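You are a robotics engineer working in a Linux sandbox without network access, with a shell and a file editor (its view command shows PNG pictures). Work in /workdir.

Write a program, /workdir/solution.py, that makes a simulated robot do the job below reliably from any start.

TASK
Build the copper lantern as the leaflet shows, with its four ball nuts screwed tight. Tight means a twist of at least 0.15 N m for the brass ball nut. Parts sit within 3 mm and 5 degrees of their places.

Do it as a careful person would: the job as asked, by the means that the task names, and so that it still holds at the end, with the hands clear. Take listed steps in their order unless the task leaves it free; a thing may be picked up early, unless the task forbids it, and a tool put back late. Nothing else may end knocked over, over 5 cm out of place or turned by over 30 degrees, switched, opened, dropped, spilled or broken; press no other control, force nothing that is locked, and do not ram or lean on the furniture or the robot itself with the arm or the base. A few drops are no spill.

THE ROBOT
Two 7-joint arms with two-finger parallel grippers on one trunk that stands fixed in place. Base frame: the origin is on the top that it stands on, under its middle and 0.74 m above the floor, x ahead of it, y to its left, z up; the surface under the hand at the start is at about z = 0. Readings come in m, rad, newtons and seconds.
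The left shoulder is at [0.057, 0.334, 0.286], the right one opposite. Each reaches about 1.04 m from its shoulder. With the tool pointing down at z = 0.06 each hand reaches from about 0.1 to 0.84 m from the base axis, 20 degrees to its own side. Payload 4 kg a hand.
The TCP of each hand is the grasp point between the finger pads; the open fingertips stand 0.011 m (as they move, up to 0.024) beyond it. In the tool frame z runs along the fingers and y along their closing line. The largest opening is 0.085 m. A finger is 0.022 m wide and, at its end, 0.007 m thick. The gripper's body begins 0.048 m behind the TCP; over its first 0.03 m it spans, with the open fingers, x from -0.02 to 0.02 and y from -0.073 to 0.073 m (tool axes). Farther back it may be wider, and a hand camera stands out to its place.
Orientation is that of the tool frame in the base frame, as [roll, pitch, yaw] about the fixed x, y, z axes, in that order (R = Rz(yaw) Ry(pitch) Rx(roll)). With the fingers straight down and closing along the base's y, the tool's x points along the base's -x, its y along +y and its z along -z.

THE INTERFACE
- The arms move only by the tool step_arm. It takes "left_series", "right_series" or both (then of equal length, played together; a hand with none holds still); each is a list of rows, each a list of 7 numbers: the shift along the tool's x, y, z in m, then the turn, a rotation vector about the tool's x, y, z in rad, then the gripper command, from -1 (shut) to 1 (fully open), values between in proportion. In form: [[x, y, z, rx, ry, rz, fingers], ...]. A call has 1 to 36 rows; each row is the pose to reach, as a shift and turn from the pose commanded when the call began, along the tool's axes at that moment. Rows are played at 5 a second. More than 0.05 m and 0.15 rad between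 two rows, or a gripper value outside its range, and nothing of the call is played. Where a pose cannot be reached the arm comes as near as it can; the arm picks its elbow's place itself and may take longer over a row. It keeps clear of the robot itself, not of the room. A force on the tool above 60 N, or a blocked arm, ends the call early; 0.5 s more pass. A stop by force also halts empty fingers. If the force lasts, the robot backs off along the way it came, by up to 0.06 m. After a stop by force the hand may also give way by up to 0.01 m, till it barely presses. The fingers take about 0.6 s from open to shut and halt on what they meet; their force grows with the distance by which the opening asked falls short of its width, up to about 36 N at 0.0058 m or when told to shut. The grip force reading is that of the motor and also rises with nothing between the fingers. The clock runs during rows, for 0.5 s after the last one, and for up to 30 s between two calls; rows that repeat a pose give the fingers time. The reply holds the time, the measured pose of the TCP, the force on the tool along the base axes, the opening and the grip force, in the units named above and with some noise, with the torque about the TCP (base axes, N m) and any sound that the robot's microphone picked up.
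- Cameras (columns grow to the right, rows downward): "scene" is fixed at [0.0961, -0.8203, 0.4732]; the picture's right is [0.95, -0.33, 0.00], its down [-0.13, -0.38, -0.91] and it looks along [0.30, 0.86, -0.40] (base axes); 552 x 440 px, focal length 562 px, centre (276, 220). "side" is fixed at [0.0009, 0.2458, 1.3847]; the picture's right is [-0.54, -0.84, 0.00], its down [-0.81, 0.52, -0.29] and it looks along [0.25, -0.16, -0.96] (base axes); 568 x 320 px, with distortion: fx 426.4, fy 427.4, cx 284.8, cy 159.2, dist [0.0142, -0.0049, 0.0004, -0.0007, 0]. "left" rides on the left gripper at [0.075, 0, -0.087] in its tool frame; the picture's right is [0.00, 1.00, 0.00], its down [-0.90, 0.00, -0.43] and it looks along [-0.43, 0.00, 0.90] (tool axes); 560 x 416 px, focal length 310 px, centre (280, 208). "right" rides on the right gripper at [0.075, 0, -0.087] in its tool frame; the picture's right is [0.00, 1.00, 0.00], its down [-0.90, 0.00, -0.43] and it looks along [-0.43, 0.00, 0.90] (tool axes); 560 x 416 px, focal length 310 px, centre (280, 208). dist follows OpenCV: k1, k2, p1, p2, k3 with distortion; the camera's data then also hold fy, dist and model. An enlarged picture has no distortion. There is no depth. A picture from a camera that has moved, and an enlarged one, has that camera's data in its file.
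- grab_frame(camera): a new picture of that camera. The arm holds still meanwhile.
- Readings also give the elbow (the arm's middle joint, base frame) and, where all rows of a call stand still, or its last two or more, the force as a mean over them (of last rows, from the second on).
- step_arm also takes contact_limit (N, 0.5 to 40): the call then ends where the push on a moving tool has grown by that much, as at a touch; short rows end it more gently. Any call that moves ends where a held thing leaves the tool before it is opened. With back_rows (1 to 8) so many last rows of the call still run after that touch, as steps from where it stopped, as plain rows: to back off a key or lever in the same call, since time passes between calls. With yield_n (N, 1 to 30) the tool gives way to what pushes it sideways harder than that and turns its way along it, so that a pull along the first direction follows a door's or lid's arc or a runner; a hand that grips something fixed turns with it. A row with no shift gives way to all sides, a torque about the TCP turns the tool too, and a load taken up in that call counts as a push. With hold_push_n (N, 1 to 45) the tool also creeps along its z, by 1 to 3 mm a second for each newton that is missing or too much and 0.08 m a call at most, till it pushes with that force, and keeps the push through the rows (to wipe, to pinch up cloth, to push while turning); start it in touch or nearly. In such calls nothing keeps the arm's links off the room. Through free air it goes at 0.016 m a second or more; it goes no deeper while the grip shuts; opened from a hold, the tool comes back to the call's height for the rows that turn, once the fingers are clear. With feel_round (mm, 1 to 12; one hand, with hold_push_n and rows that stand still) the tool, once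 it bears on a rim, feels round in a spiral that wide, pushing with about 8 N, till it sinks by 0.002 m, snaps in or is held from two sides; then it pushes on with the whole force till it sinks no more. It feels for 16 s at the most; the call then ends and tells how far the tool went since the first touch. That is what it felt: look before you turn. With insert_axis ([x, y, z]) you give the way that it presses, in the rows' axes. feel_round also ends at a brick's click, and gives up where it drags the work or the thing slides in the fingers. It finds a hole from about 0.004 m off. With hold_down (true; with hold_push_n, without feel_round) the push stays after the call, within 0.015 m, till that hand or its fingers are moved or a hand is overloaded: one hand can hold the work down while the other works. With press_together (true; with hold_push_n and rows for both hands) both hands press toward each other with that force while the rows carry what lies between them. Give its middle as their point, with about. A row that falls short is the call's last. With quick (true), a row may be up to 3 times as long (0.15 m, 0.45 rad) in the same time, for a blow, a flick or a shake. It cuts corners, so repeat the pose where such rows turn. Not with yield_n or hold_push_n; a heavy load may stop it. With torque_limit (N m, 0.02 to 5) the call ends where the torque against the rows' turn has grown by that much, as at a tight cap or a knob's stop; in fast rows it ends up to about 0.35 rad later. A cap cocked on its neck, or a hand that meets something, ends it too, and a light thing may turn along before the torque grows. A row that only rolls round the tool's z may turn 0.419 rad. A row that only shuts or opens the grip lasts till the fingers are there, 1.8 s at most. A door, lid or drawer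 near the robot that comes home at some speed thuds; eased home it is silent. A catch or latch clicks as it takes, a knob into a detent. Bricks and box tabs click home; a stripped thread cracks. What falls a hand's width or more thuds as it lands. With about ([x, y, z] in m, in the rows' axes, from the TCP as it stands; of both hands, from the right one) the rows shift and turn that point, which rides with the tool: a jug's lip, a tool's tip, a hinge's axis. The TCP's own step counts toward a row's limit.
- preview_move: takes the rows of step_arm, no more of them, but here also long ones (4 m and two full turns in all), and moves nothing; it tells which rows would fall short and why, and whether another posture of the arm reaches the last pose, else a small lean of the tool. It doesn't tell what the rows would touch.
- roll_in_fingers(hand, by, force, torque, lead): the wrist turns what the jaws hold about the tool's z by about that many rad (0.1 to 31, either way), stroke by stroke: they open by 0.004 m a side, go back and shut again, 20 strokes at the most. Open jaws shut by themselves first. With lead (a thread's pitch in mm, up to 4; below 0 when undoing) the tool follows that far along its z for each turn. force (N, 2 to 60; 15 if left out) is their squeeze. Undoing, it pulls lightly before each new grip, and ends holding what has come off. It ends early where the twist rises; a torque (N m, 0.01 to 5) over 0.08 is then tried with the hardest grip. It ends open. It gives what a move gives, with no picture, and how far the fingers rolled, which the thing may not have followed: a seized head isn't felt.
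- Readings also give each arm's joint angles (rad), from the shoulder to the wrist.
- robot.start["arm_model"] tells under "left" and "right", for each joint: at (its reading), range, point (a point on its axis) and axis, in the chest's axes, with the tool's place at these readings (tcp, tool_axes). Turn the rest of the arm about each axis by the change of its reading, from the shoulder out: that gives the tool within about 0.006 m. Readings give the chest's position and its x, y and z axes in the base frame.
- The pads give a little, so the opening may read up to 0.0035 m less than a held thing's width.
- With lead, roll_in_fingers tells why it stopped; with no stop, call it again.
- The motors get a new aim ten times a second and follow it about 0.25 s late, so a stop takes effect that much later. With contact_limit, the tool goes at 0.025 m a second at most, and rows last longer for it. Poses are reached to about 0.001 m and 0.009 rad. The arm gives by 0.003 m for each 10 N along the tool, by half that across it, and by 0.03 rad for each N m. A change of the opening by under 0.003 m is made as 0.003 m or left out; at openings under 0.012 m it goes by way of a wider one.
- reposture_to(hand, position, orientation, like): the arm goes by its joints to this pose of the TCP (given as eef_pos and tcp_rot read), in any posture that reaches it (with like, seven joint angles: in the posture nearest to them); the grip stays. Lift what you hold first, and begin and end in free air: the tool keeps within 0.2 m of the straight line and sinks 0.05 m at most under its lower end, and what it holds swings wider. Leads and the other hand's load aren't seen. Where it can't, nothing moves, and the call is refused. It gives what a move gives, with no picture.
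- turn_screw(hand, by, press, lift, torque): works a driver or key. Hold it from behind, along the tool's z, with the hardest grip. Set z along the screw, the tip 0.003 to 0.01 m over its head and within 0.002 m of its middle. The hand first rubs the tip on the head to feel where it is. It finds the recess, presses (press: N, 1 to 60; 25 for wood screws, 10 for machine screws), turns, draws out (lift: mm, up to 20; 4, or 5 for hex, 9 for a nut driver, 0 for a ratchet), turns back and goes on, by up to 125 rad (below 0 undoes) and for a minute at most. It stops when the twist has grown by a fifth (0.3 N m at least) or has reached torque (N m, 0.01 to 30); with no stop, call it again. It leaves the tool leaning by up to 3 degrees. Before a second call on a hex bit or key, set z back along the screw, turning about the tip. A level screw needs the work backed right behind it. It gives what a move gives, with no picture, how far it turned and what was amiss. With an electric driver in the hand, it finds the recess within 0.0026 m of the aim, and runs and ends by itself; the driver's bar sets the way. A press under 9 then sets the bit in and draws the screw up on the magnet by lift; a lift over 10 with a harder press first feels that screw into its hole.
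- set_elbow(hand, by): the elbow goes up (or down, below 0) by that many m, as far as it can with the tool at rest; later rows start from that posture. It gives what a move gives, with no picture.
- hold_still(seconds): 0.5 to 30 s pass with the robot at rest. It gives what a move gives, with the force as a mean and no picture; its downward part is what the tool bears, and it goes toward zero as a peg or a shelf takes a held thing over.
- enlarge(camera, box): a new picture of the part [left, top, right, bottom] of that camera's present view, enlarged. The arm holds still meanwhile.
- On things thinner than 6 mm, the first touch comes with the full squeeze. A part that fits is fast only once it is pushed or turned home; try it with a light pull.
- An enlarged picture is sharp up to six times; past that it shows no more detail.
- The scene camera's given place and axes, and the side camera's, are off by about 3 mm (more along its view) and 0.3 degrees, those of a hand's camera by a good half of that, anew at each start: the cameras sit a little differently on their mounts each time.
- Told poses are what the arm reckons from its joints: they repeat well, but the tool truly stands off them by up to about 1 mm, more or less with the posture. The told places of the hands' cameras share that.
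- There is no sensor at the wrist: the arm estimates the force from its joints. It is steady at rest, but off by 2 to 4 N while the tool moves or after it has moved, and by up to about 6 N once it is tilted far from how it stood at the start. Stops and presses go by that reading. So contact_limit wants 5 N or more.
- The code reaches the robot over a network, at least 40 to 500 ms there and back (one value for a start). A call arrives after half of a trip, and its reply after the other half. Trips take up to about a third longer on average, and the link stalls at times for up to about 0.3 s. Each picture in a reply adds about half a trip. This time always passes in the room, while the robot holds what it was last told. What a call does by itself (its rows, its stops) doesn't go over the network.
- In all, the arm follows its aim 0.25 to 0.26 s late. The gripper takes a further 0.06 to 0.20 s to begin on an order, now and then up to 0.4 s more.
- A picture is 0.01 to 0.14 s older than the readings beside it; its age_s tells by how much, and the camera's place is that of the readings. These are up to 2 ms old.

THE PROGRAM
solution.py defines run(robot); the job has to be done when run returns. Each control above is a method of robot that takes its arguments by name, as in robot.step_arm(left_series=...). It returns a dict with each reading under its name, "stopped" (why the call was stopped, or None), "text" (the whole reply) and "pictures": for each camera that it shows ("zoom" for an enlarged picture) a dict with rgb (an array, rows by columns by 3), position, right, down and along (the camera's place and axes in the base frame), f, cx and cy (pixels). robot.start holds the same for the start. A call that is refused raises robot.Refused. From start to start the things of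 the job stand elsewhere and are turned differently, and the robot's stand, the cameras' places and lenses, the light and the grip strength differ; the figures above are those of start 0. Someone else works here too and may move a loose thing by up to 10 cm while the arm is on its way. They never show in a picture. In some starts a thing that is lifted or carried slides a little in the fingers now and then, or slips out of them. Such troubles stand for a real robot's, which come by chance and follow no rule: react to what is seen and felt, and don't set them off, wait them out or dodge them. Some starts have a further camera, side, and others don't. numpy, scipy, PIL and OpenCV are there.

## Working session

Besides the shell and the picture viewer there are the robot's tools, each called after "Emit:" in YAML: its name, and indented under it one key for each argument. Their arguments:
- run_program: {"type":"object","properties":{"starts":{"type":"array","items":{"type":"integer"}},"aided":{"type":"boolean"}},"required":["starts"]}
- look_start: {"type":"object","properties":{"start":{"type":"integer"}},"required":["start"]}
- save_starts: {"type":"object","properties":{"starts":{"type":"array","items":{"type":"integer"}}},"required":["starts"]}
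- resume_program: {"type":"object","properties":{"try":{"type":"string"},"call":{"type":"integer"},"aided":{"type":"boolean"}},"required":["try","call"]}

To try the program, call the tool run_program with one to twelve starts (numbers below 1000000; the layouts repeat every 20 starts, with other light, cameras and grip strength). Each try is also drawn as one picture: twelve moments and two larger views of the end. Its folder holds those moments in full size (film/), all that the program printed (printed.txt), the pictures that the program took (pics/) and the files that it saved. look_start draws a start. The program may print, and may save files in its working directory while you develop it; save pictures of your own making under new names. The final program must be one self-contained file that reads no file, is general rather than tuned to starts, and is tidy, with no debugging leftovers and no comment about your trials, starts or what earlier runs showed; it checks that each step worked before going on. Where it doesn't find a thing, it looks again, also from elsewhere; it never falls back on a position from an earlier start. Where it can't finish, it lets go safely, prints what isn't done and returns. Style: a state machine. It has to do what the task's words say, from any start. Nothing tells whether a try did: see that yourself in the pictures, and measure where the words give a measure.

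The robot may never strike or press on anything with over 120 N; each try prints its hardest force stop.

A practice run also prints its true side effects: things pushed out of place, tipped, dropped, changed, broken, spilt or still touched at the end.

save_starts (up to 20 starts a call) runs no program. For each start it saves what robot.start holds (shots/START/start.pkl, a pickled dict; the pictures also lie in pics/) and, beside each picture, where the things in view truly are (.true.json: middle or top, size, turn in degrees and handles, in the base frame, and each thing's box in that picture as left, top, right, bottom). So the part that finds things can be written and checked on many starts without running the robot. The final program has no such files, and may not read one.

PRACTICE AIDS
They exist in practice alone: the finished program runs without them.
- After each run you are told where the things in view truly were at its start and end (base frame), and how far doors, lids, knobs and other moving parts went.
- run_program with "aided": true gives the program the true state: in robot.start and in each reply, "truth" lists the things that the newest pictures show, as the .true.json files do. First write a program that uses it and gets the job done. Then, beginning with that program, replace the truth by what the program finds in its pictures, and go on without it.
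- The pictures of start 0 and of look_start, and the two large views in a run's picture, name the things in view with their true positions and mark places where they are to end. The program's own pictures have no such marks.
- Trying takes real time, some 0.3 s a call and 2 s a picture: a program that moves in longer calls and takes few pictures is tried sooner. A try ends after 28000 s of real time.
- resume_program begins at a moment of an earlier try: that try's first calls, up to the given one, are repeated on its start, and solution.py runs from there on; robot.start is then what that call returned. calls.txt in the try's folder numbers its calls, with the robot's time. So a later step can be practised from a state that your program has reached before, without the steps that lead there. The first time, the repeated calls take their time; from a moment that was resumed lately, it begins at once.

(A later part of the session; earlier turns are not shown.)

Emit:
run_program:
  starts: [43,34,46,47,48,49,50,51,52,53,54,55]
  aided: true

```text
start 43: the program ran to its end; ended at 2018 s after 800 calls; force stops 0; side effects: none; picture: runs/020_start43/film.png
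truly, at the start (base frame, m): lantern base middle [0.262, -0.222, 0.073], turned -91.0 degrees; copper candle holder middle [0.423, -0.663, 0.018], turned -8.0 degrees; white tea light middle [0.539, -0.62, 0.01], turned -50.0 degrees; copper post middle [0.294, 0.055, 0.06], turned -97.0 degrees; amber pane middle [0.248, -0.354, 0.061], turned 7.0 degrees; copper post middle [0.287, 0.003, 0.06], turned -97.0 degrees; amber pane middle [0.253, -0.401, 0.061], turned 7.0 degrees; copper post middle [0.281, -0.049, 0.06], turned -97.0 degrees; amber pane middle [0.259, -0.449, 0.061], turned 7.0 degrees; copper post middle [0.274, -0.1, 0.06], turned -97.0 degrees; amber pane middle [0.265, -0.496, 0.061], turned 7.0 degrees; walnut top frame middle [0.41, -0.003, 0.017], turned -96.0 degrees; copper pyramid roof middle [0.428, -0.519, 0.037], turned 157.0 degrees; brass ball nut middle [0.097, -0.254, 0.012], turned 146.0 degrees; brass ball nut middle [0.202, -0.093, 0.022], turned -89.0 degrees; brass ball nut middle [0.155, -0.248, 0.012], turned -90.0 degrees
truly, at the end (base frame, m): lantern base middle [0.262, -0.222, 0.073], turned -91.0 degrees; copper candle holder middle [0.262, -0.221, 0.038], turned -40.0 degrees; white tea light middle [0.263, -0.222, 0.057], turned -51.0 degrees; copper post middle [0.315, -0.171, 0.076], turned -108.0 degrees; amber pane middle [0.21, -0.221, 0.069], turned 89.0 degrees; copper post middle [0.313, -0.275, 0.076], turned -90.0 degrees; amber pane middle [0.261, -0.274, 0.069], turned -1.0 degrees; copper post middle [0.211, -0.169, 0.076], turned -95.0 degrees; amber pane middle [0.314, -0.223, 0.069], turned 89.0 degrees; copper post middle [0.209, -0.272, 0.076], turned -91.0 degrees; amber pane middle [0.264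, -0.17, 0.069], turned -1.0 degrees; walnut top frame middle [0.531, 0.029, 0.011], turned -91.0 degrees; copper pyramid roof middle [0.428, -0.519, 0.037], turned 157.0 degrees; brass ball nut middle [0.097, -0.254, 0.012], turned 146.0 degrees; brass ball nut middle [0.202, -0.093, 0.022], turned -89.0 degrees; brass ball nut middle [0.155, -0.248, 0.012], turned -90.0 degrees
ALIGN: the lantern is not where it was
INSERT: the candle holder stopped 5 mm too high
LIFT: left arm: stopped in row 14 (left hand): the held thing left the tool; the commanded pose is now the measured one
CHOOSE: neither arm can move the top frame
CHOOSE: neither arm can move the top frame
CHOOSE: neither arm can move the top frame
CHOOSE: neither arm can move the top frame
CHOOSE: neither arm can move the top frame
CHOOSE: neither arm can move the top frame
CHOOSE: neither arm can move the top frame
CHOOSE: neither arm can move the top frame
CHOOSE: neither arm can move the top frame
CHOOSE: neither arm can move the top frame
CHOOSE: neither arm can move the top frame
CHOOSE: neither arm can move the top frame
CHOOSE: neither arm can move the top frame
CHOOSE: neither arm can move the top frame
CHOOSE: neither arm can move the top frame
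CHOOSE: neither arm can move the top frame
CHOOSE: neither arm can move the top frame
CHOOSE: neither arm can move the top frame
CHOOSE: neither arm can move the top frame
CHOOSE: neither arm can move the top frame
Not done: 1 x top frame, 4 x ball nut, 1 x roof

start 34: the program ran to its end; ended at 2110 s after 951 calls; force stops 0; side effects: none; picture: runs/020_start34/film.png
truly, at the start (base frame, m): lantern base middle [0.195, -0.168, 0.073], turned -78.0 degrees; copper candle holder middle [0.014, -0.209, 0.018], turned -90.0 degrees; white tea light middle [0.099, -0.456, 0.01], turned 131.0 degrees; copper post middle [0.256, 0.167, 0.06], turned -93.0 degrees; amber pane middle [0.232, -0.296, 0.061], turned 2.0 degrees; copper post middle [0.253, 0.115, 0.06], turned -93.0 degrees; amber pane middle [0.233, -0.344, 0.061], turned 2.0 degrees; copper post middle [0.251, 0.064, 0.06], turned -93.0 degrees; amber pane middle [0.235, -0.392, 0.061], turned 2.0 degrees; copper post middle [0.248, 0.012, 0.06], turned -93.0 degrees; amber pane middle [0.237, -0.44, 0.061], turned 2.0 degrees; walnut top frame middle [0.363, 0.055, 0.017], turned -91.0 degrees; copper pyramid roof middle [0.351, -0.252, 0.037], turned 176.0 degrees; brass ball nut middle [0.123, 0.16, 0.012], turned 22.0 degrees; brass ball nut middle [0.353, -0.103, 0.012], turned -168.0 degrees; brass ball nut middle [0.203, 0.019, 0.022], turned 35.0 degrees
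truly, at the end (base frame, m): lantern base middle [0.195, -0.168, 0.073], turned -78.0 degrees; copper candle holder middle [0.195, -0.168, 0.038], turned -123.0 degrees; copper post middle [0.154, -0.23, 0.076], turned -79.0 degrees; amber pane middle [0.206, -0.219, 0.069], turned 12.0 degrees; copper post middle [0.133, -0.128, 0.076], turned -89.0 degrees; amber pane middle [0.144, -0.179, 0.069], turned 102.0 degrees; copper post middle [0.257, -0.207, 0.076], turned -96.0 degrees; amber pane middle [0.246, -0.157, 0.069], turned 102.0 degrees; copper post middle [0.236, -0.106, 0.076], turned -89.0 degrees; amber pane middle [0.184, -0.117, 0.069], turned 12.0 degrees; walnut top frame middle [0.196, -0.168, 0.131], turned -78.0 degrees; copper pyramid roof middle [0.351, -0.252, 0.037], turned 176.0 degrees; brass ball nut middle [0.129, 0.295, 0.013], turned 62.0 degrees; brass ball nut middle [0.133, -0.128, 0.154], turned 132.0 degrees; brass ball nut middle [0.257, -0.208, 0.154], turned -24.0 degrees; brass ball nut middle [0.235, -0.106, 0.154], turned -50.0 degrees
ALIGN: the lantern is not where it was
LIFT: right arm: stopped in row 10 (right hand): the held thing left the tool; the commanded pose is now the measured one
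CHOOSE: no ball nut was found
CHOOSE: no ball nut was found
CHOOSE: no ball nut was found
CHOOSE: no ball nut was found
CHOOSE: no ball nut was found
CHOOSE: no ball nut was found
CHOOSE: no ball nut was found
CHOOSE: no ball nut was found
CHOOSE: no ball nut was found
CHOOSE: no ball nut was found
CHOOSE: no ball nut was found
CHOOSE: no ball nut was found
CHOOSE: no ball nut was found
CHOOSE: no ball nut was found
CHOOSE: no ball nut was found
CHOOSE: no ball nut was found
CHOOSE: no ball nut was found
CHOOSE: no ball nut was found
CHOOSE: no ball nut was found
CHOOSE: no ball nut was found
CHOOSE: no ball nut was found
Not done: 1 x ball nut, 1 x roof

start 46: the program ran to its end; ended at 1071 s after 514 calls; force stops 0; side effects: none; picture: runs/020_start46/film.png
truly, at the start (base frame, m): lantern base middle [0.28, -0.084, 0.073], turned -89.0 degrees; copper candle holder middle [0.154, -0.244, 0.018], turned -122.0 degrees; white tea light middle [0.293, -0.529, 0.01], turned -88.0 degrees; copper post middle [0.21, 0.208, 0.06], turned -83.0 degrees; amber pane middle [0.289, -0.208, 0.061], turned 1.0 degrees; copper post middle [0.216, 0.156, 0.06], turned -83.0 degrees; amber pane middle [0.29, -0.256, 0.061], turned 1.0 degrees; copper post middle [0.223, 0.105, 0.06], turned -83.0 degrees; amber pane middle [0.29, -0.304, 0.061], turned 1.0 degrees; copper post middle [0.229, 0.053, 0.06], turned -83.0 degrees; amber pane middle [0.291, -0.351, 0.061], turned 1.0 degrees; walnut top frame middle [0.402, 0.126, 0.017], turned -92.0 degrees; copper pyramid roof middle [0.43, -0.208, 0.037], turned -116.0 degrees; brass ball nut middle [0.422, -0.055, 0.012], turned 145.0 degrees; brass ball nut middle [0.288, 0.276, 0.012],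 turned -98.0 degrees; brass ball nut middle [0.124, -0.125, 0.012], turned 114.0 degrees
truly, at the end (base frame, m): lantern base middle [0.28, -0.084, 0.073], turned -89.0 degrees; copper candle holder middle [0.28, -0.084, 0.038], turned -151.0 degrees; white tea light middle [0.28, -0.084, 0.057], turned -57.0 degrees; copper post middle [0.333, -0.134, 0.076], turned -89.0 degrees; amber pane middle [0.279, -0.032, 0.069], turned 1.0 degrees; copper post middle [0.226, -0.033, 0.076], turned -88.0 degrees; amber pane middle [0.282, -0.136, 0.069], turned 1.0 degrees; copper post middle [0.23, -0.137, 0.076], turned -89.0 degrees; amber pane middle [0.332, -0.083, 0.069], turned -89.0 degrees; copper post middle [0.331, -0.031, 0.076], turned -89.0 degrees; amber pane middle [0.228, -0.085, 0.069], turned 91.0 degrees; walnut top frame middle [0.279, -0.083, 0.131], turned -89.0 degrees; copper pyramid roof middle [0.28, -0.084, 0.166], turned -89.0 degrees; brass ball nut middle [0.331, -0.031, 0.154], turned 91.0 degrees; brass ball nut middle [0.227, -0.033, 0.154], turned -156.0 degrees; brass ball nut middle [0.229, -0.137, 0.154], turned 59.0 degrees
ALIGN: the lantern is not where it was
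The lantern is built.

start 47: the program ran to its end; ended at 1297 s after 552 calls; force stops 0; side effects: none; picture: runs/020_start47/film.png
truly, at the start (base frame, m): lantern base middle [0.234, 0.025, 0.073], turned 153.0 degrees; copper candle holder middle [0.456, -0.021, 0.018], turned -113.0 degrees; white tea light middle [0.218, -0.126, 0.01], turned -138.0 degrees; copper post middle [0.316, 0.316, 0.06], turned -93.0 degrees; amber pane middle [0.351, -0.129, 0.061], turned -11.0 degrees; copper post middle [0.313, 0.264, 0.06], turned -93.0 degrees; amber pane middle [0.342, -0.176, 0.061], turned -11.0 degrees; copper post middle [0.31, 0.212, 0.06], turned -93.0 degrees; amber pane middle [0.333, -0.223, 0.061], turned -11.0 degrees; copper post middle [0.307, 0.16, 0.06], turned -93.0 degrees; amber pane middle [0.324, -0.27, 0.061], turned -11.0 degrees; walnut top frame middle [0.435, 0.178, 0.017], turned -79.0 degrees; copper pyramid roof middle [0.525, -0.342, 0.037], turned 64.0 degrees; brass ball nut middle [0.426, 0.304, 0.012], turned -79.0 degrees; brass ball nut middle [0.076, 0.069, 0.012], turned -118.0 degrees; brass ball nut middle [0.241, 0.169, 0.022], turned 63.0 degrees
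truly, at the end (base frame, m): lantern base middle [0.234, 0.025, 0.073], turned 153.0 degrees; copper candle holder middle [0.234, 0.024, 0.038], turned -110.0 degrees; white tea light middle [0.234, 0.024, 0.057], turned -135.0 degrees; copper post middle [0.164, 0.002, 0.076], turned -87.0 degrees; amber pane middle [0.258, 0.071, 0.069], turned -27.0 degrees; copper post middle [0.212, 0.095, 0.076], turned -86.0 degrees; amber pane middle [0.188, 0.049, 0.069], turned 63.0 degrees; copper post middle [0.256, -0.045, 0.076], turned -87.0 degrees; amber pane middle [0.28, 0.001, 0.069], turned 63.0 degrees; copper post middle [0.304, 0.048, 0.076], turned -87.0 degrees; amber pane middle [0.21, -0.021, 0.069], turned -27.0 degrees; walnut top frame middle [0.234, 0.025, 0.131], turned -118.0 degrees; copper pyramid roof middle [0.234, 0.025, 0.166], turned 63.0 degrees; brass ball nut middle [0.211, 0.095, 0.154], turned 167.0 degrees; brass ball nut middle [0.256, -0.045, 0.154], turned 172.0 degrees; brass ball nut middle [0.164, 0.002, 0.154], turned -22.0 degrees
ALIGN: the lantern is not where it was
The lantern is built.

start 48: the program ran to its end; ended at 1209 s after 551 calls; force stops 0; side effects: none; picture: runs/020_start48/film.png
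truly, at the start (base frame, m): lantern base middle [0.3, -0.071, 0.073], turned -68.0 degrees; copper candle holder middle [0.47, -0.137, 0.018], turned 72.0 degrees; white tea light middle [0.359, -0.462, 0.01], turned 170.0 degrees; copper post middle [0.291, 0.304, 0.06], turned -88.0 degrees; amber pane middle [0.329, -0.222, 0.061], turned 2.0 degrees; copper post middle [0.293, 0.252, 0.06], turned -88.0 degrees; amber pane middle [0.331, -0.269, 0.061], turned 2.0 degrees; copper post middle [0.294, 0.2, 0.06], turned -88.0 degrees; amber pane middle [0.333, -0.317, 0.061], turned 2.0 degrees; copper post middle [0.296, 0.148, 0.06], turned -88.0 degrees; amber pane middle [0.335, -0.365, 0.061], turned 2.0 degrees; walnut top frame middle [0.471, 0.215, 0.017], turned -73.0 degrees; copper pyramid roof middle [0.492, -0.298, 0.037], turned 119.0 degrees; brass ball nut middle [0.257, 0.372, 0.012], turned -160.0 degrees; brass ball nut middle [0.291, 0.076, 0.012], turned 155.0 degrees; brass ball nut middle [0.223, 0.267, 0.022], turned 62.0 degrees
truly, at the end (base frame, m): lantern base middle [0.3, -0.071, 0.073], turned -68.0 degrees; copper candle holder middle [0.3, -0.071, 0.038], turned 80.0 degrees; white tea light middle [0.301, -0.071, 0.057], turned 148.0 degrees; copper post middle [0.329, -0.003, 0.076], turned -83.0 degrees; amber pane middle [0.348, -0.051, 0.069], turned -68.0 degrees; copper post middle [0.272, -0.138, 0.076], turned -83.0 degrees; amber pane middle [0.252, -0.091, 0.069], turned -68.0 degrees; copper post middle [0.368, -0.099, 0.076], turned -82.0 degrees; amber pane middle [0.32, -0.119, 0.069], turned 22.0 degrees; copper post middle [0.233, -0.042, 0.076], turned -83.0 degrees; amber pane middle [0.28, -0.023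, 0.069], turned 22.0 degrees; walnut top frame middle [0.3, -0.07, 0.131], turned -68.0 degrees; copper pyramid roof middle [0.301, -0.069, 0.166], turned 112.0 degrees; brass ball nut middle [0.232, -0.042, 0.154], turned 72.0 degrees; brass ball nut middle [0.368, -0.1, 0.154], turned 58.0 degrees; brass ball nut middle [0.328, -0.003, 0.154], turned 11.0 degrees
ALIGN: the lantern is not where it was
The lantern is built.

start 49: the program ran to its end; ended at 1101 s after 524 calls; force stops 0; side effects: none; picture: runs/020_start49/film.png
truly, at the start (base frame, m): lantern base middle [0.354, -0.042, 0.073], turned -89.0 degrees; copper candle holder middle [0.497, 0.015, 0.018], turned 28.0 degrees; white tea light middle [0.473, -0.329, 0.01], turned -145.0 degrees; copper post middle [0.352, 0.273, 0.06], turned -90.0 degrees; amber pane middle [0.339, -0.173, 0.061], turned 9.0 degrees; copper post middle [0.352, 0.221, 0.06], turned -90.0 degrees; amber pane middle [0.347, -0.22, 0.061], turned 9.0 degrees; copper post middle [0.352, 0.169, 0.06], turned -90.0 degrees; amber pane middle [0.354, -0.267, 0.061], turned 9.0 degrees; copper post middle [0.352, 0.117, 0.06], turned -90.0 degrees; amber pane middle [0.362, -0.314, 0.061], turned 9.0 degrees; walnut top frame middle [0.468, 0.193, 0.017], turned -84.0 degrees; copper pyramid roof middle [0.567, -0.344, 0.037], turned -111.0 degrees; brass ball nut middle [0.21, 0.079, 0.012], turned 65.0 degrees; brass ball nut middle [0.106, 0.172, 0.012], turned 20.0 degrees; brass ball nut middle [0.211, -0.026, 0.012], turned 30.0 degrees
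truly, at the end (base frame, m): lantern base middle [0.354, -0.043, 0.073], turned -88.0 degrees; copper candle holder middle [0.354, -0.042, 0.038], turned 15.0 degrees; white tea light middle [0.355, -0.042, 0.057], turned -143.0 degrees; copper post middle [0.303, -0.096, 0.076], turned -88.0 degrees; amber pane middle [0.406, -0.041, 0.069], turned 92.0 degrees; copper post middle [0.3, 0.007, 0.076], turned -87.0 degrees; amber pane middle [0.302, -0.044, 0.069], turned 92.0 degrees; copper post middle [0.407, -0.093, 0.076], turned -88.0 degrees; amber pane middle [0.353, 0.009, 0.069], turned 2.0 degrees; copper post middle [0.404, 0.011, 0.076], turned -87.0 degrees; amber pane middle [0.356, -0.094, 0.069], turned 2.0 degrees; walnut top frame middle [0.354, -0.043, 0.131], turned 2.0 degrees; copper pyramid roof middle [0.355, -0.043, 0.166], turned -88.0 degrees; brass ball nut middle [0.404, 0.011, 0.154], turned 7.0 degrees; brass ball nut middle [0.407, -0.093, 0.154], turned -39.0 degrees; brass ball nut middle [0.3, 0.008, 0.154], turned 49.0 degrees
ALIGN: the lantern is not where it was
The lantern is built.

start 50: the program ran to its end; ended at 1361 s after 545 calls; force stops 0; side effects: none; picture: runs/020_start50/film.png
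truly, at the start (base frame, m): lantern base middle [0.275, -0.012, 0.073], turned 167.0 degrees; copper candle holder middle [0.511, -0.265, 0.018], turned 1.0 degrees; white tea light middle [0.405, -0.107, 0.01], turned -109.0 degrees; copper post middle [0.307, 0.27, 0.06], turned -91.0 degrees; amber pane middle [0.194, -0.179, 0.061], turned 29.0 degrees; copper post middle [0.306, 0.218, 0.06], turned -91.0 degrees; amber pane middle [0.218, -0.22, 0.061], turned 29.0 degrees; copper post middle [0.306, 0.166, 0.06], turned -91.0 degrees; amber pane middle [0.241, -0.262, 0.061], turned 29.0 degrees; copper post middle [0.305, 0.114, 0.06], turned -91.0 degrees; amber pane middle [0.265, -0.304, 0.061], turned 29.0 degrees; walnut top frame middle [0.421, 0.225, 0.017], turned -87.0 degrees; copper pyramid roof middle [0.43, 0.009, 0.037], turned -150.0 degrees; brass ball nut middle [0.397, 0.347, 0.012], turned -91.0 degrees; brass ball nut middle [0.087, 0.227, 0.012], turned 56.0 degrees; brass ball nut middle [0.116, 0.146, 0.012], turned -62.0 degrees
truly, at the end (base frame, m): lantern base middle [0.275, -0.012, 0.073], turned 167.0 degrees; copper candle holder middle [0.275, -0.011, 0.038], turned -11.0 degrees; white tea light middle [0.275, -0.011, 0.057], turned -106.0 degrees; copper post middle [0.338, 0.027, 0.076], turned -87.0 degrees; amber pane middle [0.264, -0.063, 0.069], turned -13.0 degrees; copper post middle [0.315, -0.074, 0.076], turned -87.0 degrees; amber pane middle [0.287, 0.039, 0.069], turned -13.0 degrees; copper post middle [0.213, -0.051, 0.076], turned -88.0 degrees; amber pane middle [0.225, 0.0, 0.069], turned 77.0 degrees; copper post middle [0.236, 0.051, 0.076], turned -88.0 degrees; amber pane middle [0.326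, -0.023, 0.069], turned 77.0 degrees; walnut top frame middle [0.276, -0.012, 0.131], turned -103.0 degrees; copper pyramid roof middle [0.276, -0.013, 0.166], turned 168.0 degrees; brass ball nut middle [0.315, -0.074, 0.154], turned 154.0 degrees; brass ball nut middle [0.337, 0.027, 0.154], turned 46.0 degrees; brass ball nut middle [0.213, -0.051, 0.154], turned -117.0 degrees
ALIGN: the lantern is not where it was
The lantern is built.

start 51: the program ran to its end; ended at 1497 s after 593 calls; force stops 0; side effects: none; picture: runs/020_start51/film.png
truly, at the start (base frame, m): lantern base middle [0.197, 0.046, 0.073], turned 128.0 degrees; copper candle holder middle [0.274, -0.139, 0.018], turned -112.0 degrees; white tea light middle [0.318, -0.247, 0.01], turned 103.0 degrees; copper post middle [0.351, 0.398, 0.06], turned -94.0 degrees; amber pane middle [0.469, -0.01, 0.061], turned -3.0 degrees; copper post middle [0.347, 0.346, 0.06], turned -94.0 degrees; amber pane middle [0.467, -0.058, 0.061], turned -3.0 degrees; copper post middle [0.343, 0.294, 0.06], turned -94.0 degrees; amber pane middle [0.464, -0.106, 0.061], turned -3.0 degrees; copper post middle [0.339, 0.242, 0.06], turned -94.0 degrees; amber pane middle [0.462, -0.153, 0.061], turned -3.0 degrees; walnut top frame middle [0.471, 0.267, 0.017], turned -93.0 degrees; copper pyramid roof middle [0.448, -0.347, 0.037], turned -102.0 degrees; brass ball nut middle [0.589, 0.338, 0.012], turned 17.0 degrees; brass ball nut middle [0.19, 0.461, 0.012], turned -153.0 degrees; brass ball nut middle [0.38, 0.125, 0.012], turned -5.0 degrees
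truly, at the end (base frame, m): lantern base middle [0.197, 0.046, 0.073], turned 127.0 degrees; copper candle holder middle [0.198, 0.046, 0.038], turned -120.0 degrees; white tea light middle [0.197, 0.045, 0.057], turned -8.0 degrees; copper post middle [0.188, -0.026, 0.076], turned -96.0 degrees; amber pane middle [0.239, 0.078, 0.069], turned -53.0 degrees; copper post middle [0.208, 0.119, 0.076], turned -98.0 degrees; amber pane middle [0.156, 0.015, 0.069], turned -53.0 degrees; copper post middle [0.271, 0.037, 0.076], turned -97.0 degrees; amber pane middle [0.229, 0.005, 0.069], turned 37.0 degrees; copper post middle [0.125, 0.056, 0.076], turned -90.0 degrees; amber pane middle [0.166, 0.088, 0.069], turned 37.0 degrees; walnut top frame middle [0.198, 0.047, 0.131], turned -52.0 degrees; copper pyramid roof middle [0.197, 0.047, 0.166], turned -143.0 degrees; brass ball nut middle [0.27, 0.037, 0.154], turned 163.0 degrees; brass ball nut middle [0.207, 0.119, 0.154], turned 72.0 degrees; brass ball nut middle [0.188, -0.026, 0.154], turned -67.0 degrees
ALIGN: the lantern is not where it was
CARRY: left arm: stopped in row 7 (left hand): the held thing left the tool; the commanded pose is now the measured one
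LIFT: left arm: stopped in row 8 (left hand): the held thing left the tool; the commanded pose is now the measured one
The lantern is built.

start 52: the program ran to its end; ended at 1615 s after 650 calls; force stops 0; side effects: none; picture: runs/020_start52/film.png
truly, at the start (base frame, m): lantern base middle [0.382, -0.125, 0.073], turned -39.0 degrees; copper candle holder middle [0.276, -0.534, 0.018], turned -95.0 degrees; white tea light middle [0.154, -0.225, 0.01], turned 69.0 degrees; copper post middle [0.352, 0.173, 0.06], turned -90.0 degrees; amber pane middle [0.333, -0.272, 0.061], turned 4.0 degrees; copper post middle [0.352, 0.121, 0.06], turned -90.0 degrees; amber pane middle [0.336, -0.319, 0.061], turned 4.0 degrees; copper post middle [0.352, 0.069, 0.06], turned -90.0 degrees; amber pane middle [0.339, -0.367, 0.061], turned 4.0 degrees; copper post middle [0.352, 0.017, 0.06], turned -90.0 degrees; amber pane middle [0.342, -0.415, 0.061], turned 4.0 degrees; walnut top frame middle [0.469, 0.062, 0.017], turned -82.0 degrees; copper pyramid roof middle [0.482, -0.336, 0.037], turned -82.0 degrees; brass ball nut middle [0.19, 0.066, 0.012], turned -121.0 degrees; brass ball nut middle [0.232, -0.227, 0.012], turned 158.0 degrees; brass ball nut middle [0.172, -0.125, 0.012], turned 150.0 degrees
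truly, at the end (base frame, m): lantern base middle [0.382, -0.125, 0.073], turned -39.0 degrees; copper candle holder middle [0.382, -0.126, 0.038], turned -92.0 degrees; white tea light middle [0.382, -0.125, 0.057], turned 75.0 degrees; copper post middle [0.389, -0.198, 0.076], turned -82.0 degrees; amber pane middle [0.333, -0.272, 0.061], turned 4.0 degrees; copper post middle [0.308, -0.133, 0.076], turned -79.0 degrees; amber pane middle [0.336, -0.319, 0.061], turned 4.0 degrees; copper post middle [0.402, 0.004, 0.007], turned 11.0 degrees; amber pane middle [0.339, -0.367, 0.061], turned 4.0 degrees; copper post middle [0.376, -0.052, 0.076], turned -82.0 degrees; amber pane middle [0.342, -0.415, 0.061], turned 4.0 degrees; walnut top frame middle [0.469, 0.062, 0.017], turned -82.0 degrees; copper pyramid roof middle [0.482, -0.336, 0.037], turned -82.0 degrees; brass ball nut middle [0.19, 0.066, 0.012], turned -121.0 degrees; brass ball nut middle [0.232, -0.227, 0.012], turned 158.0 degrees; brass ball nut middle [0.172, -0.125, 0.012], turned 150.0 degrees
CARRY: left arm: stopped in row 4 (left hand): the held thing left the tool; the commanded pose is now the measured one
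CHOOSE: no post was found
CHOOSE: no post was found
CHOOSE: no post was found
CHOOSE: no post was found
CHOOSE: no post was found
CHOOSE: no post was found
CHOOSE: no post was found
CHOOSE: no post was found
CHOOSE: no post was found
CHOOSE: no post was found
CHOOSE: no post was found
CHOOSE: no post was found
CHOOSE: no post was found
CHOOSE: no post was found
CHOOSE: no post was found
CHOOSE: no post was found
CHOOSE: no post was found
CHOOSE: no post was found
CHOOSE: no post was found
CHOOSE: no post was found
CHOOSE: no post was found
Not done: 1 x post, 4 x pane, 1 x top frame, 4 x ball nut, 1 x roof

start 53: the program ran to its end; ended at 1418 s after 587 calls; force stops 0; side effects: none; picture: runs/020_start53/film.png
truly, at the start (base frame, m): lantern base middle [0.354, 0.052, 0.073], turned -178.0 degrees; copper candle holder middle [0.124, -0.182, 0.018], turned 101.0 degrees; white tea light middle [0.294, -0.391, 0.01], turned 128.0 degrees; copper post middle [0.305, 0.326, 0.06], turned -93.0 degrees; amber pane middle [0.383, -0.09, 0.061], turned -21.0 degrees; copper post middle [0.302, 0.274, 0.06], turned -93.0 degrees; amber pane middle [0.366, -0.135, 0.061], turned -21.0 degrees; copper post middle [0.299, 0.222, 0.06], turned -93.0 degrees; amber pane middle [0.349, -0.18, 0.061], turned -21.0 degrees; copper post middle [0.296, 0.17, 0.06], turned -93.0 degrees; amber pane middle [0.332, -0.225, 0.061], turned -21.0 degrees; walnut top frame middle [0.447, 0.213, 0.017], turned -88.0 degrees; copper pyramid roof middle [0.559, -0.322, 0.037], turned 29.0 degrees; brass ball nut middle [0.426, 0.42, 0.012], turned -138.0 degrees; brass ball nut middle [0.122, 0.266, 0.012], turned 129.0 degrees; brass ball nut middle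 [0.089, -0.043, 0.012], turned -70.0 degrees
truly, at the end (base frame, m): lantern base middle [0.354, 0.052, 0.073], turned -178.0 degrees; copper candle holder middle [0.355, 0.052, 0.038], turned 104.0 degrees; white tea light middle [0.355, 0.053, 0.057], turned 131.0 degrees; copper post middle [0.408, 0.002, 0.076], turned -87.0 degrees; amber pane middle [0.356, 0.001, 0.069], turned 2.0 degrees; copper post middle [0.304, -0.001, 0.076], turned -87.0 degrees; amber pane middle [0.302, 0.051, 0.069], turned -88.0 degrees; copper post middle [0.3, 0.102, 0.076], turned -87.0 degrees; amber pane middle [0.406, 0.054, 0.069], turned -88.0 degrees; copper post middle [0.405, 0.106, 0.076], turned -87.0 degrees; amber pane middle [0.353, 0.104, 0.069], turned 2.0 degrees; walnut top frame middle [0.355, 0.052, 0.131], turned -88.0 degrees; copper pyramid roof middle [0.355, 0.052, 0.166], turned 2.0 degrees; brass ball nut middle [0.408, 0.002, 0.154], turned 122.0 degrees; brass ball nut middle [0.301, 0.103, 0.154], turned 103.0 degrees; brass ball nut middle [0.405, 0.106, 0.154], turned 70.0 degrees
ALIGN: the lantern is not where it was
The lantern is built.

start 54: the program ran to its end; ended at 346 s after 149 calls; force stops 0; side effects: none; picture: runs/020_start54/film.png
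truly, at the start (base frame, m): lantern base middle [0.195, -0.168, 0.073], turned -78.0 degrees; copper candle holder middle [0.014, -0.209, 0.018], turned -90.0 degrees; white tea light middle [0.099, -0.456, 0.01], turned 131.0 degrees; copper post middle [0.256, 0.167, 0.06], turned -93.0 degrees; amber pane middle [0.232, -0.296, 0.061], turned 2.0 degrees; copper post middle [0.253, 0.115, 0.06], turned -93.0 degrees; amber pane middle [0.233, -0.344, 0.061], turned 2.0 degrees; copper post middle [0.251, 0.064, 0.06], turned -93.0 degrees; amber pane middle [0.235, -0.392, 0.061], turned 2.0 degrees; copper post middle [0.248, 0.012, 0.06], turned -93.0 degrees; amber pane middle [0.237, -0.44, 0.061], turned 2.0 degrees; walnut top frame middle [0.363, 0.055, 0.017], turned -91.0 degrees; copper pyramid roof middle [0.351, -0.252, 0.037], turned 176.0 degrees; brass ball nut middle [0.123, 0.16, 0.012], turned 22.0 degrees; brass ball nut middle [0.353, -0.103, 0.012], turned -168.0 degrees; brass ball nut middle [0.203, 0.019, 0.022], turned 35.0 degrees
truly, at the end (base frame, m): lantern base middle [0.195, -0.168, 0.073], turned -78.0 degrees; copper candle holder middle [0.195, -0.168, 0.038], turned -119.0 degrees; white tea light middle [0.099, -0.457, 0.01], turned 132.0 degrees; copper post middle [0.256, 0.167, 0.06], turned -93.0 degrees; amber pane middle [0.232, -0.296, 0.061], turned 2.0 degrees; copper post middle [0.253, 0.115, 0.06], turned -93.0 degrees; amber pane middle [0.233, -0.344, 0.061], turned 2.0 degrees; copper post middle [0.251, 0.064, 0.06], turned -93.0 degrees; amber pane middle [0.235, -0.392, 0.061], turned 2.0 degrees; copper post middle [0.248, 0.012, 0.06], turned -93.0 degrees; amber pane middle [0.237, -0.44, 0.061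], turned 2.0 degrees; walnut top frame middle [0.363, 0.055, 0.017], turned -91.0 degrees; copper pyramid roof middle [0.351, -0.252, 0.037], turned 176.0 degrees; brass ball nut middle [0.123, 0.16, 0.012], turned 22.0 degrees; brass ball nut middle [0.353, -0.103, 0.012], turned -168.0 degrees; brass ball nut middle [0.203, 0.019, 0.022], turned 35.0 degrees
INSERT: the tea light found nothing to stand on
ALIGN: the tea light does not show in the fingers
ALIGN: the tea light does not show in the fingers
ALIGN: the tea light does not show in the fingers
ALIGN: the tea light does not show in the fingers
ALIGN: the tea light does not show in the fingers
ALIGN: the tea light does not show in the fingers
ALIGN: the tea light does not show in the fingers
ALIGN: the tea light does not show in the fingers
ALIGN: the tea light does not show in the fingers
ALIGN: the tea light does not show in the fingers
ALIGN: the tea light does not show in the fingers
ALIGN: the tea light does not show in the fingers
ALIGN: the tea light does not show in the fingers
ALIGN: the tea light does not show in the fingers
ALIGN: the tea light does not show in the fingers
ALIGN: the tea light does not show in the fingers
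ALIGN: the tea light does not show in the fingers
ALIGN: the tea light does not show in the fingers
ALIGN: the tea light does not show in the fingers
ALIGN: the tea light does not show in the fingers
Not done: 1 x tea light, 4 x post, 4 x pane, 1 x top frame, 4 x ball nut, 1 x roof

start 55: the program ran to its end; ended at 1144 s after 509 calls; force stops 0; side effects: none; picture: runs/020_start55/film.png
truly, at the start (base frame, m): lantern base middle [0.244, -0.079, 0.073], turned -87.0 degrees; copper candle holder middle [0.504, -0.256, 0.018], turned 54.0 degrees; white tea light middle [0.593, -0.331, 0.01], turned 161.0 degrees; copper post middle [0.352, 0.273, 0.06], turned -90.0 degrees; amber pane middle [0.296, -0.242, 0.061], turned 11.0 degrees; copper post middle [0.352, 0.221, 0.06], turned -90.0 degrees; amber pane middle [0.305, -0.289, 0.061], turned 11.0 degrees; copper post middle [0.352, 0.169, 0.06], turned -90.0 degrees; amber pane middle [0.314, -0.336, 0.061], turned 11.0 degrees; copper post middle [0.352, 0.117, 0.06], turned -90.0 degrees; amber pane middle [0.323, -0.383, 0.061], turned 11.0 degrees; walnut top frame middle [0.494, 0.138, 0.017], turned -96.0 degrees; copper pyramid roof middle [0.492, -0.14, 0.037], turned 171.0 degrees; brass ball nut middle [0.13, 0.105, 0.012], turned -70.0 degrees; brass ball nut middle [0.186, 0.26, 0.012], turned -40.0 degrees; brass ball nut middle [0.417, 0.299, 0.012], turned 45.0 degrees
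truly, at the end (base frame, m): lantern base middle [0.243, -0.079, 0.073], turned -87.0 degrees; copper candle holder middle [0.243, -0.079, 0.038], turned 57.0 degrees; white tea light middle [0.244, -0.079, 0.057], turned 164.0 degrees; copper post middle [0.188, -0.03, 0.076], turned -87.0 degrees; amber pane middle [0.295, -0.076, 0.069], turned 93.0 degrees; copper post middle [0.194, -0.133, 0.076], turned -87.0 degrees; amber pane middle [0.191, -0.082, 0.069], turned 93.0 degrees; copper post middle [0.292, -0.024, 0.076], turned -87.0 degrees; amber pane middle [0.24, -0.027, 0.069], turned 3.0 degrees; copper post middle [0.298, -0.128, 0.076], turned -87.0 degrees; amber pane middle [0.246, -0.131, 0.069], turned 3.0 degrees; walnut top frame middle [0.243, -0.078, 0.131], turned -87.0 degrees; copper pyramid roof middle [0.244, -0.079, 0.166], turned -177.0 degrees; brass ball nut middle [0.298, -0.128, 0.154], turned -125.0 degrees; brass ball nut middle [0.188, -0.03, 0.154], turned -97.0 degrees; brass ball nut middle [0.292, -0.024, 0.154], turned -39.0 degrees
ALIGN: the lantern is not where it was
The lantern is built.
```

```bash
cd /workdir/w; for s in 43 34 52 51; do for a in $(grep "^  #[0-9]* step_arm.*left the tool" ../runs/020_start$s/log.txt | grep -o '#[0-9]*' | tr -d '#'); do echo == $s; python3 lg.py 020_start$s $((a-9)) $((a+1)) | cut -c1-170; done; done
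```

```text
== 43
#356 t=876 APPROACH top frame left cost 0.9 lean 0 [409.6 -3.1 11.4]
 #358 l top frame 0.77/282 [-0.3 -0.0 0.2] [0 -0 1]
#361 t=892 GRASP
 #362 l top frame 0.93/160 [-0.0 0.4 -0.7] [-1 2 2]
#364 t=896 LIFT
 #365 row 14 (left hand): the held thing left the tool; the commanded pose is now the measured one
>> LIFT: left arm: stopped in row 14 (left hand): the held thing left the tool; the commanded pose is now the measured one
#365 t=899 RECOVER
== 34
#439 t=947 APPROACH ball nut right cost 0.4 lean 0 [122.6 160.4 0.1]
 #441 l ball nut 0.94/152 [-0.1 0.5 0.1] [0 0 0]
#444 t=962 GRASP
 #445 l ball nut 0.94/142 [-0.4 0.1 -0.4] [0 0 0]
#447 t=965 LIFT
 #448 row 10 (right hand): the held thing left the tool; the commanded pose is now the measured one
>> LIFT: right arm: stopped in row 10 (right hand): the held thing left the tool; the commanded pose is now the measured one
#448 t=967 RECOVER
== 52
 #142 l post 0.94/153 [-0.1 -0.0 -0.2] [0 2 -0]
#145 t=347 GRASP
 #146 l post 0.92/153 [-0.1 0.0 -0.0] [1 2 -0]
#147 t=349 LIFT
 #149 fit post 0.90/66 [0.2 0.2 0.3] [-3 6 0]  TRUE post(352,69,225 y-90 t0)
 #149 l post 0.90/66 [0.1 0.2 -22.3] [-3 7 0]
 #149 fit post 0.89/106 [-0. 0.0 0.0] [-0 0 0]
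#149 t=352 CARRY
 #150 step_arm: heard: thud | stopped in row 4 (left hand): the held thing left the tool; the commanded pose is now the measured one
>> CARRY: left arm: stopped in row 4 (left hand): the held thing left the tool; the commanded pose is now the measured one
#150 t=354 RECOVER
== 51
#74 t=224 GRASP
 #75 l tea light 0.96/108 [-0.4 -0.1 -0.5] [-0 0 -0]
#77 t=228 LIFT
 #79 fit tea light 0.97/64 [-0.0 0.0 0.0] [-1 2 -0]  TRUE light(318,-246,184 y103 t0)
 #79 l tea light 0.98/66 [-1.5 0.0 -0.1] [-3 17 -0]
 #79 fit tea light 0.97/67 [0.0 0. -0.0] [-0 0 -0]
#79 t=232 CARRY
#80 t=237 ALIGN
 #81 fit tea light 0.98/64 [0.4 -0.0 1.0] [-3 23 0]  TRUE light(150,82,183 y93 t0)
 #81 l tea light 0.98/64 [0.2 0.0 -2.5] [-6 22 0]
 #81 fit tea light 0.99/67 [-0.0 0.0 0.1] [-2 0 0]
 #82 l lantern 0.11/395 [-4.3 6.1 0.0] [0 0 70]
>> ALIGN: the lantern is not where it was
#82 t=237 RECOVER
#82 t=237 PUT_BACK
#82 t=237 CARRY
 #83 step_arm: heard: thud | stopped in row 7 (left hand): the held thing left the tool; the commanded pose is now the measured one
>> CARRY: left arm: stopped in row 7 (left hand): the held thing left the tool; the commanded pose is now the measured one
#83 t=240 RECOVER
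== 51
 #440 preview_move: left hand would fall short: row 5, 6, 13 (row 5: joint 6, 7 at its end (1 is at the shoulder); short by 0.005 m and 0.384 rad; another posture of the 
#441 t=1108 APPROACH ball nut left cost 6.5 lean -20 staging [188.9 460.2 -0.1]
 #443 l ball nut 0.94/151 [-0.0 -0.2 0.1] [0 0 -0]
#446 t=1128 GRASP
 #447 l ball nut 0.88/130 [-0.5 0.1 -0.1] [0 0 -0]
#448 t=1131 LIFT
 #449 row 8 (left hand): the held thing left the tool; the commanded pose is now the measured one
>> LIFT: left arm: stopped in row 8 (left hand): the held thing left the tool; the commanded pose is now the measured one
#449 t=1134 RECOVER
```

```bash
cd /workdir/w; python3 lg.py 020_start54 72 104 | cut -c1-170; grep -c "heard" ../runs/020*/log.txt; grep -h "heard" ../runs/020*/log.txt | cut -c1-200
```

```text
#74 t=192 CHECK
 #75 l lantern 0.96/407 [0.4 0.1 -0.2] [0 0 0]
 #76 l candle holder 0.98/128 [-0.4 -0.0 -0.0] [0 0 0]
 #76 l candle holder 0.98/128 [-0.4 -0.1 4.9] [1 1 0]
 off [-0.4 -0.1 0.0] 0.07151389130817605
#76 t=192 CHOOSE
#79 t=201 APPROACH tea light right cost 7.1 lean -30 staging [98.6 -455.6 -0.6]
 #81 l tea light 0.99/100 [0.5 0.3 -0.1] [-0 0 0]
#84 t=219 GRASP
 #85 l tea light 0.98/109 [-0.7 -0.5 -0.1] [-1 1 0]
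#87 t=227 LIFT
 #90 fit tea light 0.96/65 [0.0 0.0 0.0] [0 10 -0]  TRUE light(99,-459,184 y131 t1)
 #90 l tea light 0.96/65 [-1.8 0.0 -3.3] [0 10 -0]
 #90 fit tea light 0.95/73 [0.0 -0.0 -0.0] [0 1 -0]
#90 t=233 CARRY
#93 t=245 ALIGN
 #94 fit tea light 0.99/65 [0.0 -0.0 -0.0] [0 1 -0]  TRUE light(361,378,185 y131 t1)
 #94 l tea light 0.99/65 [-1.8 -0.0 -3.3] [0 1 -0]
 #94 fit tea light 0.97/73 [0.0 0.0 -0.0] [-0 0 0]
#98 t=257 INSERT
 touched False at -10.7 mm
>> INSERT: the tea light found nothing to stand on
#99 t=263 RECOVER
#99 t=263 CARRY
#101 t=269 ALIGN
 #102 fit tea light 0.15/65 [-0.2 -0.2 0.] [1 -4 -0]  TRUE light(361,378,196 y132 t1)
 #102 l tea light 0.49/69 [1.6 -0.2 2.1] [5 -53 -3]
 #102 fit tea light 0.43/82 [-0.1 0.0 0.1] [-0 -3 0]
>> ALIGN: the tea light does not show in the fingers
#102 t=269 RECOVER
#102 t=269 CARRY
#103 t=271 ALIGN
 #104 fit tea light 0.21/65 [0.2 0.1 -0.0] [0 -3 -0]  TRUE light(361,378,194 y132 t1)
 #104 l tea light 0.50/70 [1.9 -0.0 1.8] [-0 -50 0]
 #104 fit tea light 0.43/82 [-0.1 0.0 0.0] [-1 -4 0]
>> ALIGN: the tea light does not show in the fingers
#104 t=271 RECOVER
#104 t=271 CARRY
../runs/020_start34/log.txt:0
../runs/020_start43/log.txt:0
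../runs/020_start46/log.txt:0
../runs/020_start47/log.txt:0
../runs/020_start48/log.txt:0
../runs/020_start49/log.txt:0
../runs/020_start50/log.txt:0
../runs/020_start51/log.txt:1
../runs/020_start52/log.txt:1
../runs/020_start53/log.txt:0
../runs/020_start54/log.txt:0
../runs/020_start55/log.txt:0
  #83 step_arm: heard: thud | stopped in row 7 (left hand): the held thing left the tool; the commanded pose is now the measured one
  #150 step_arm: heard: thud | stopped in row 4 (left hand): the held thing left the tool; the commanded pose is now the measured one
```

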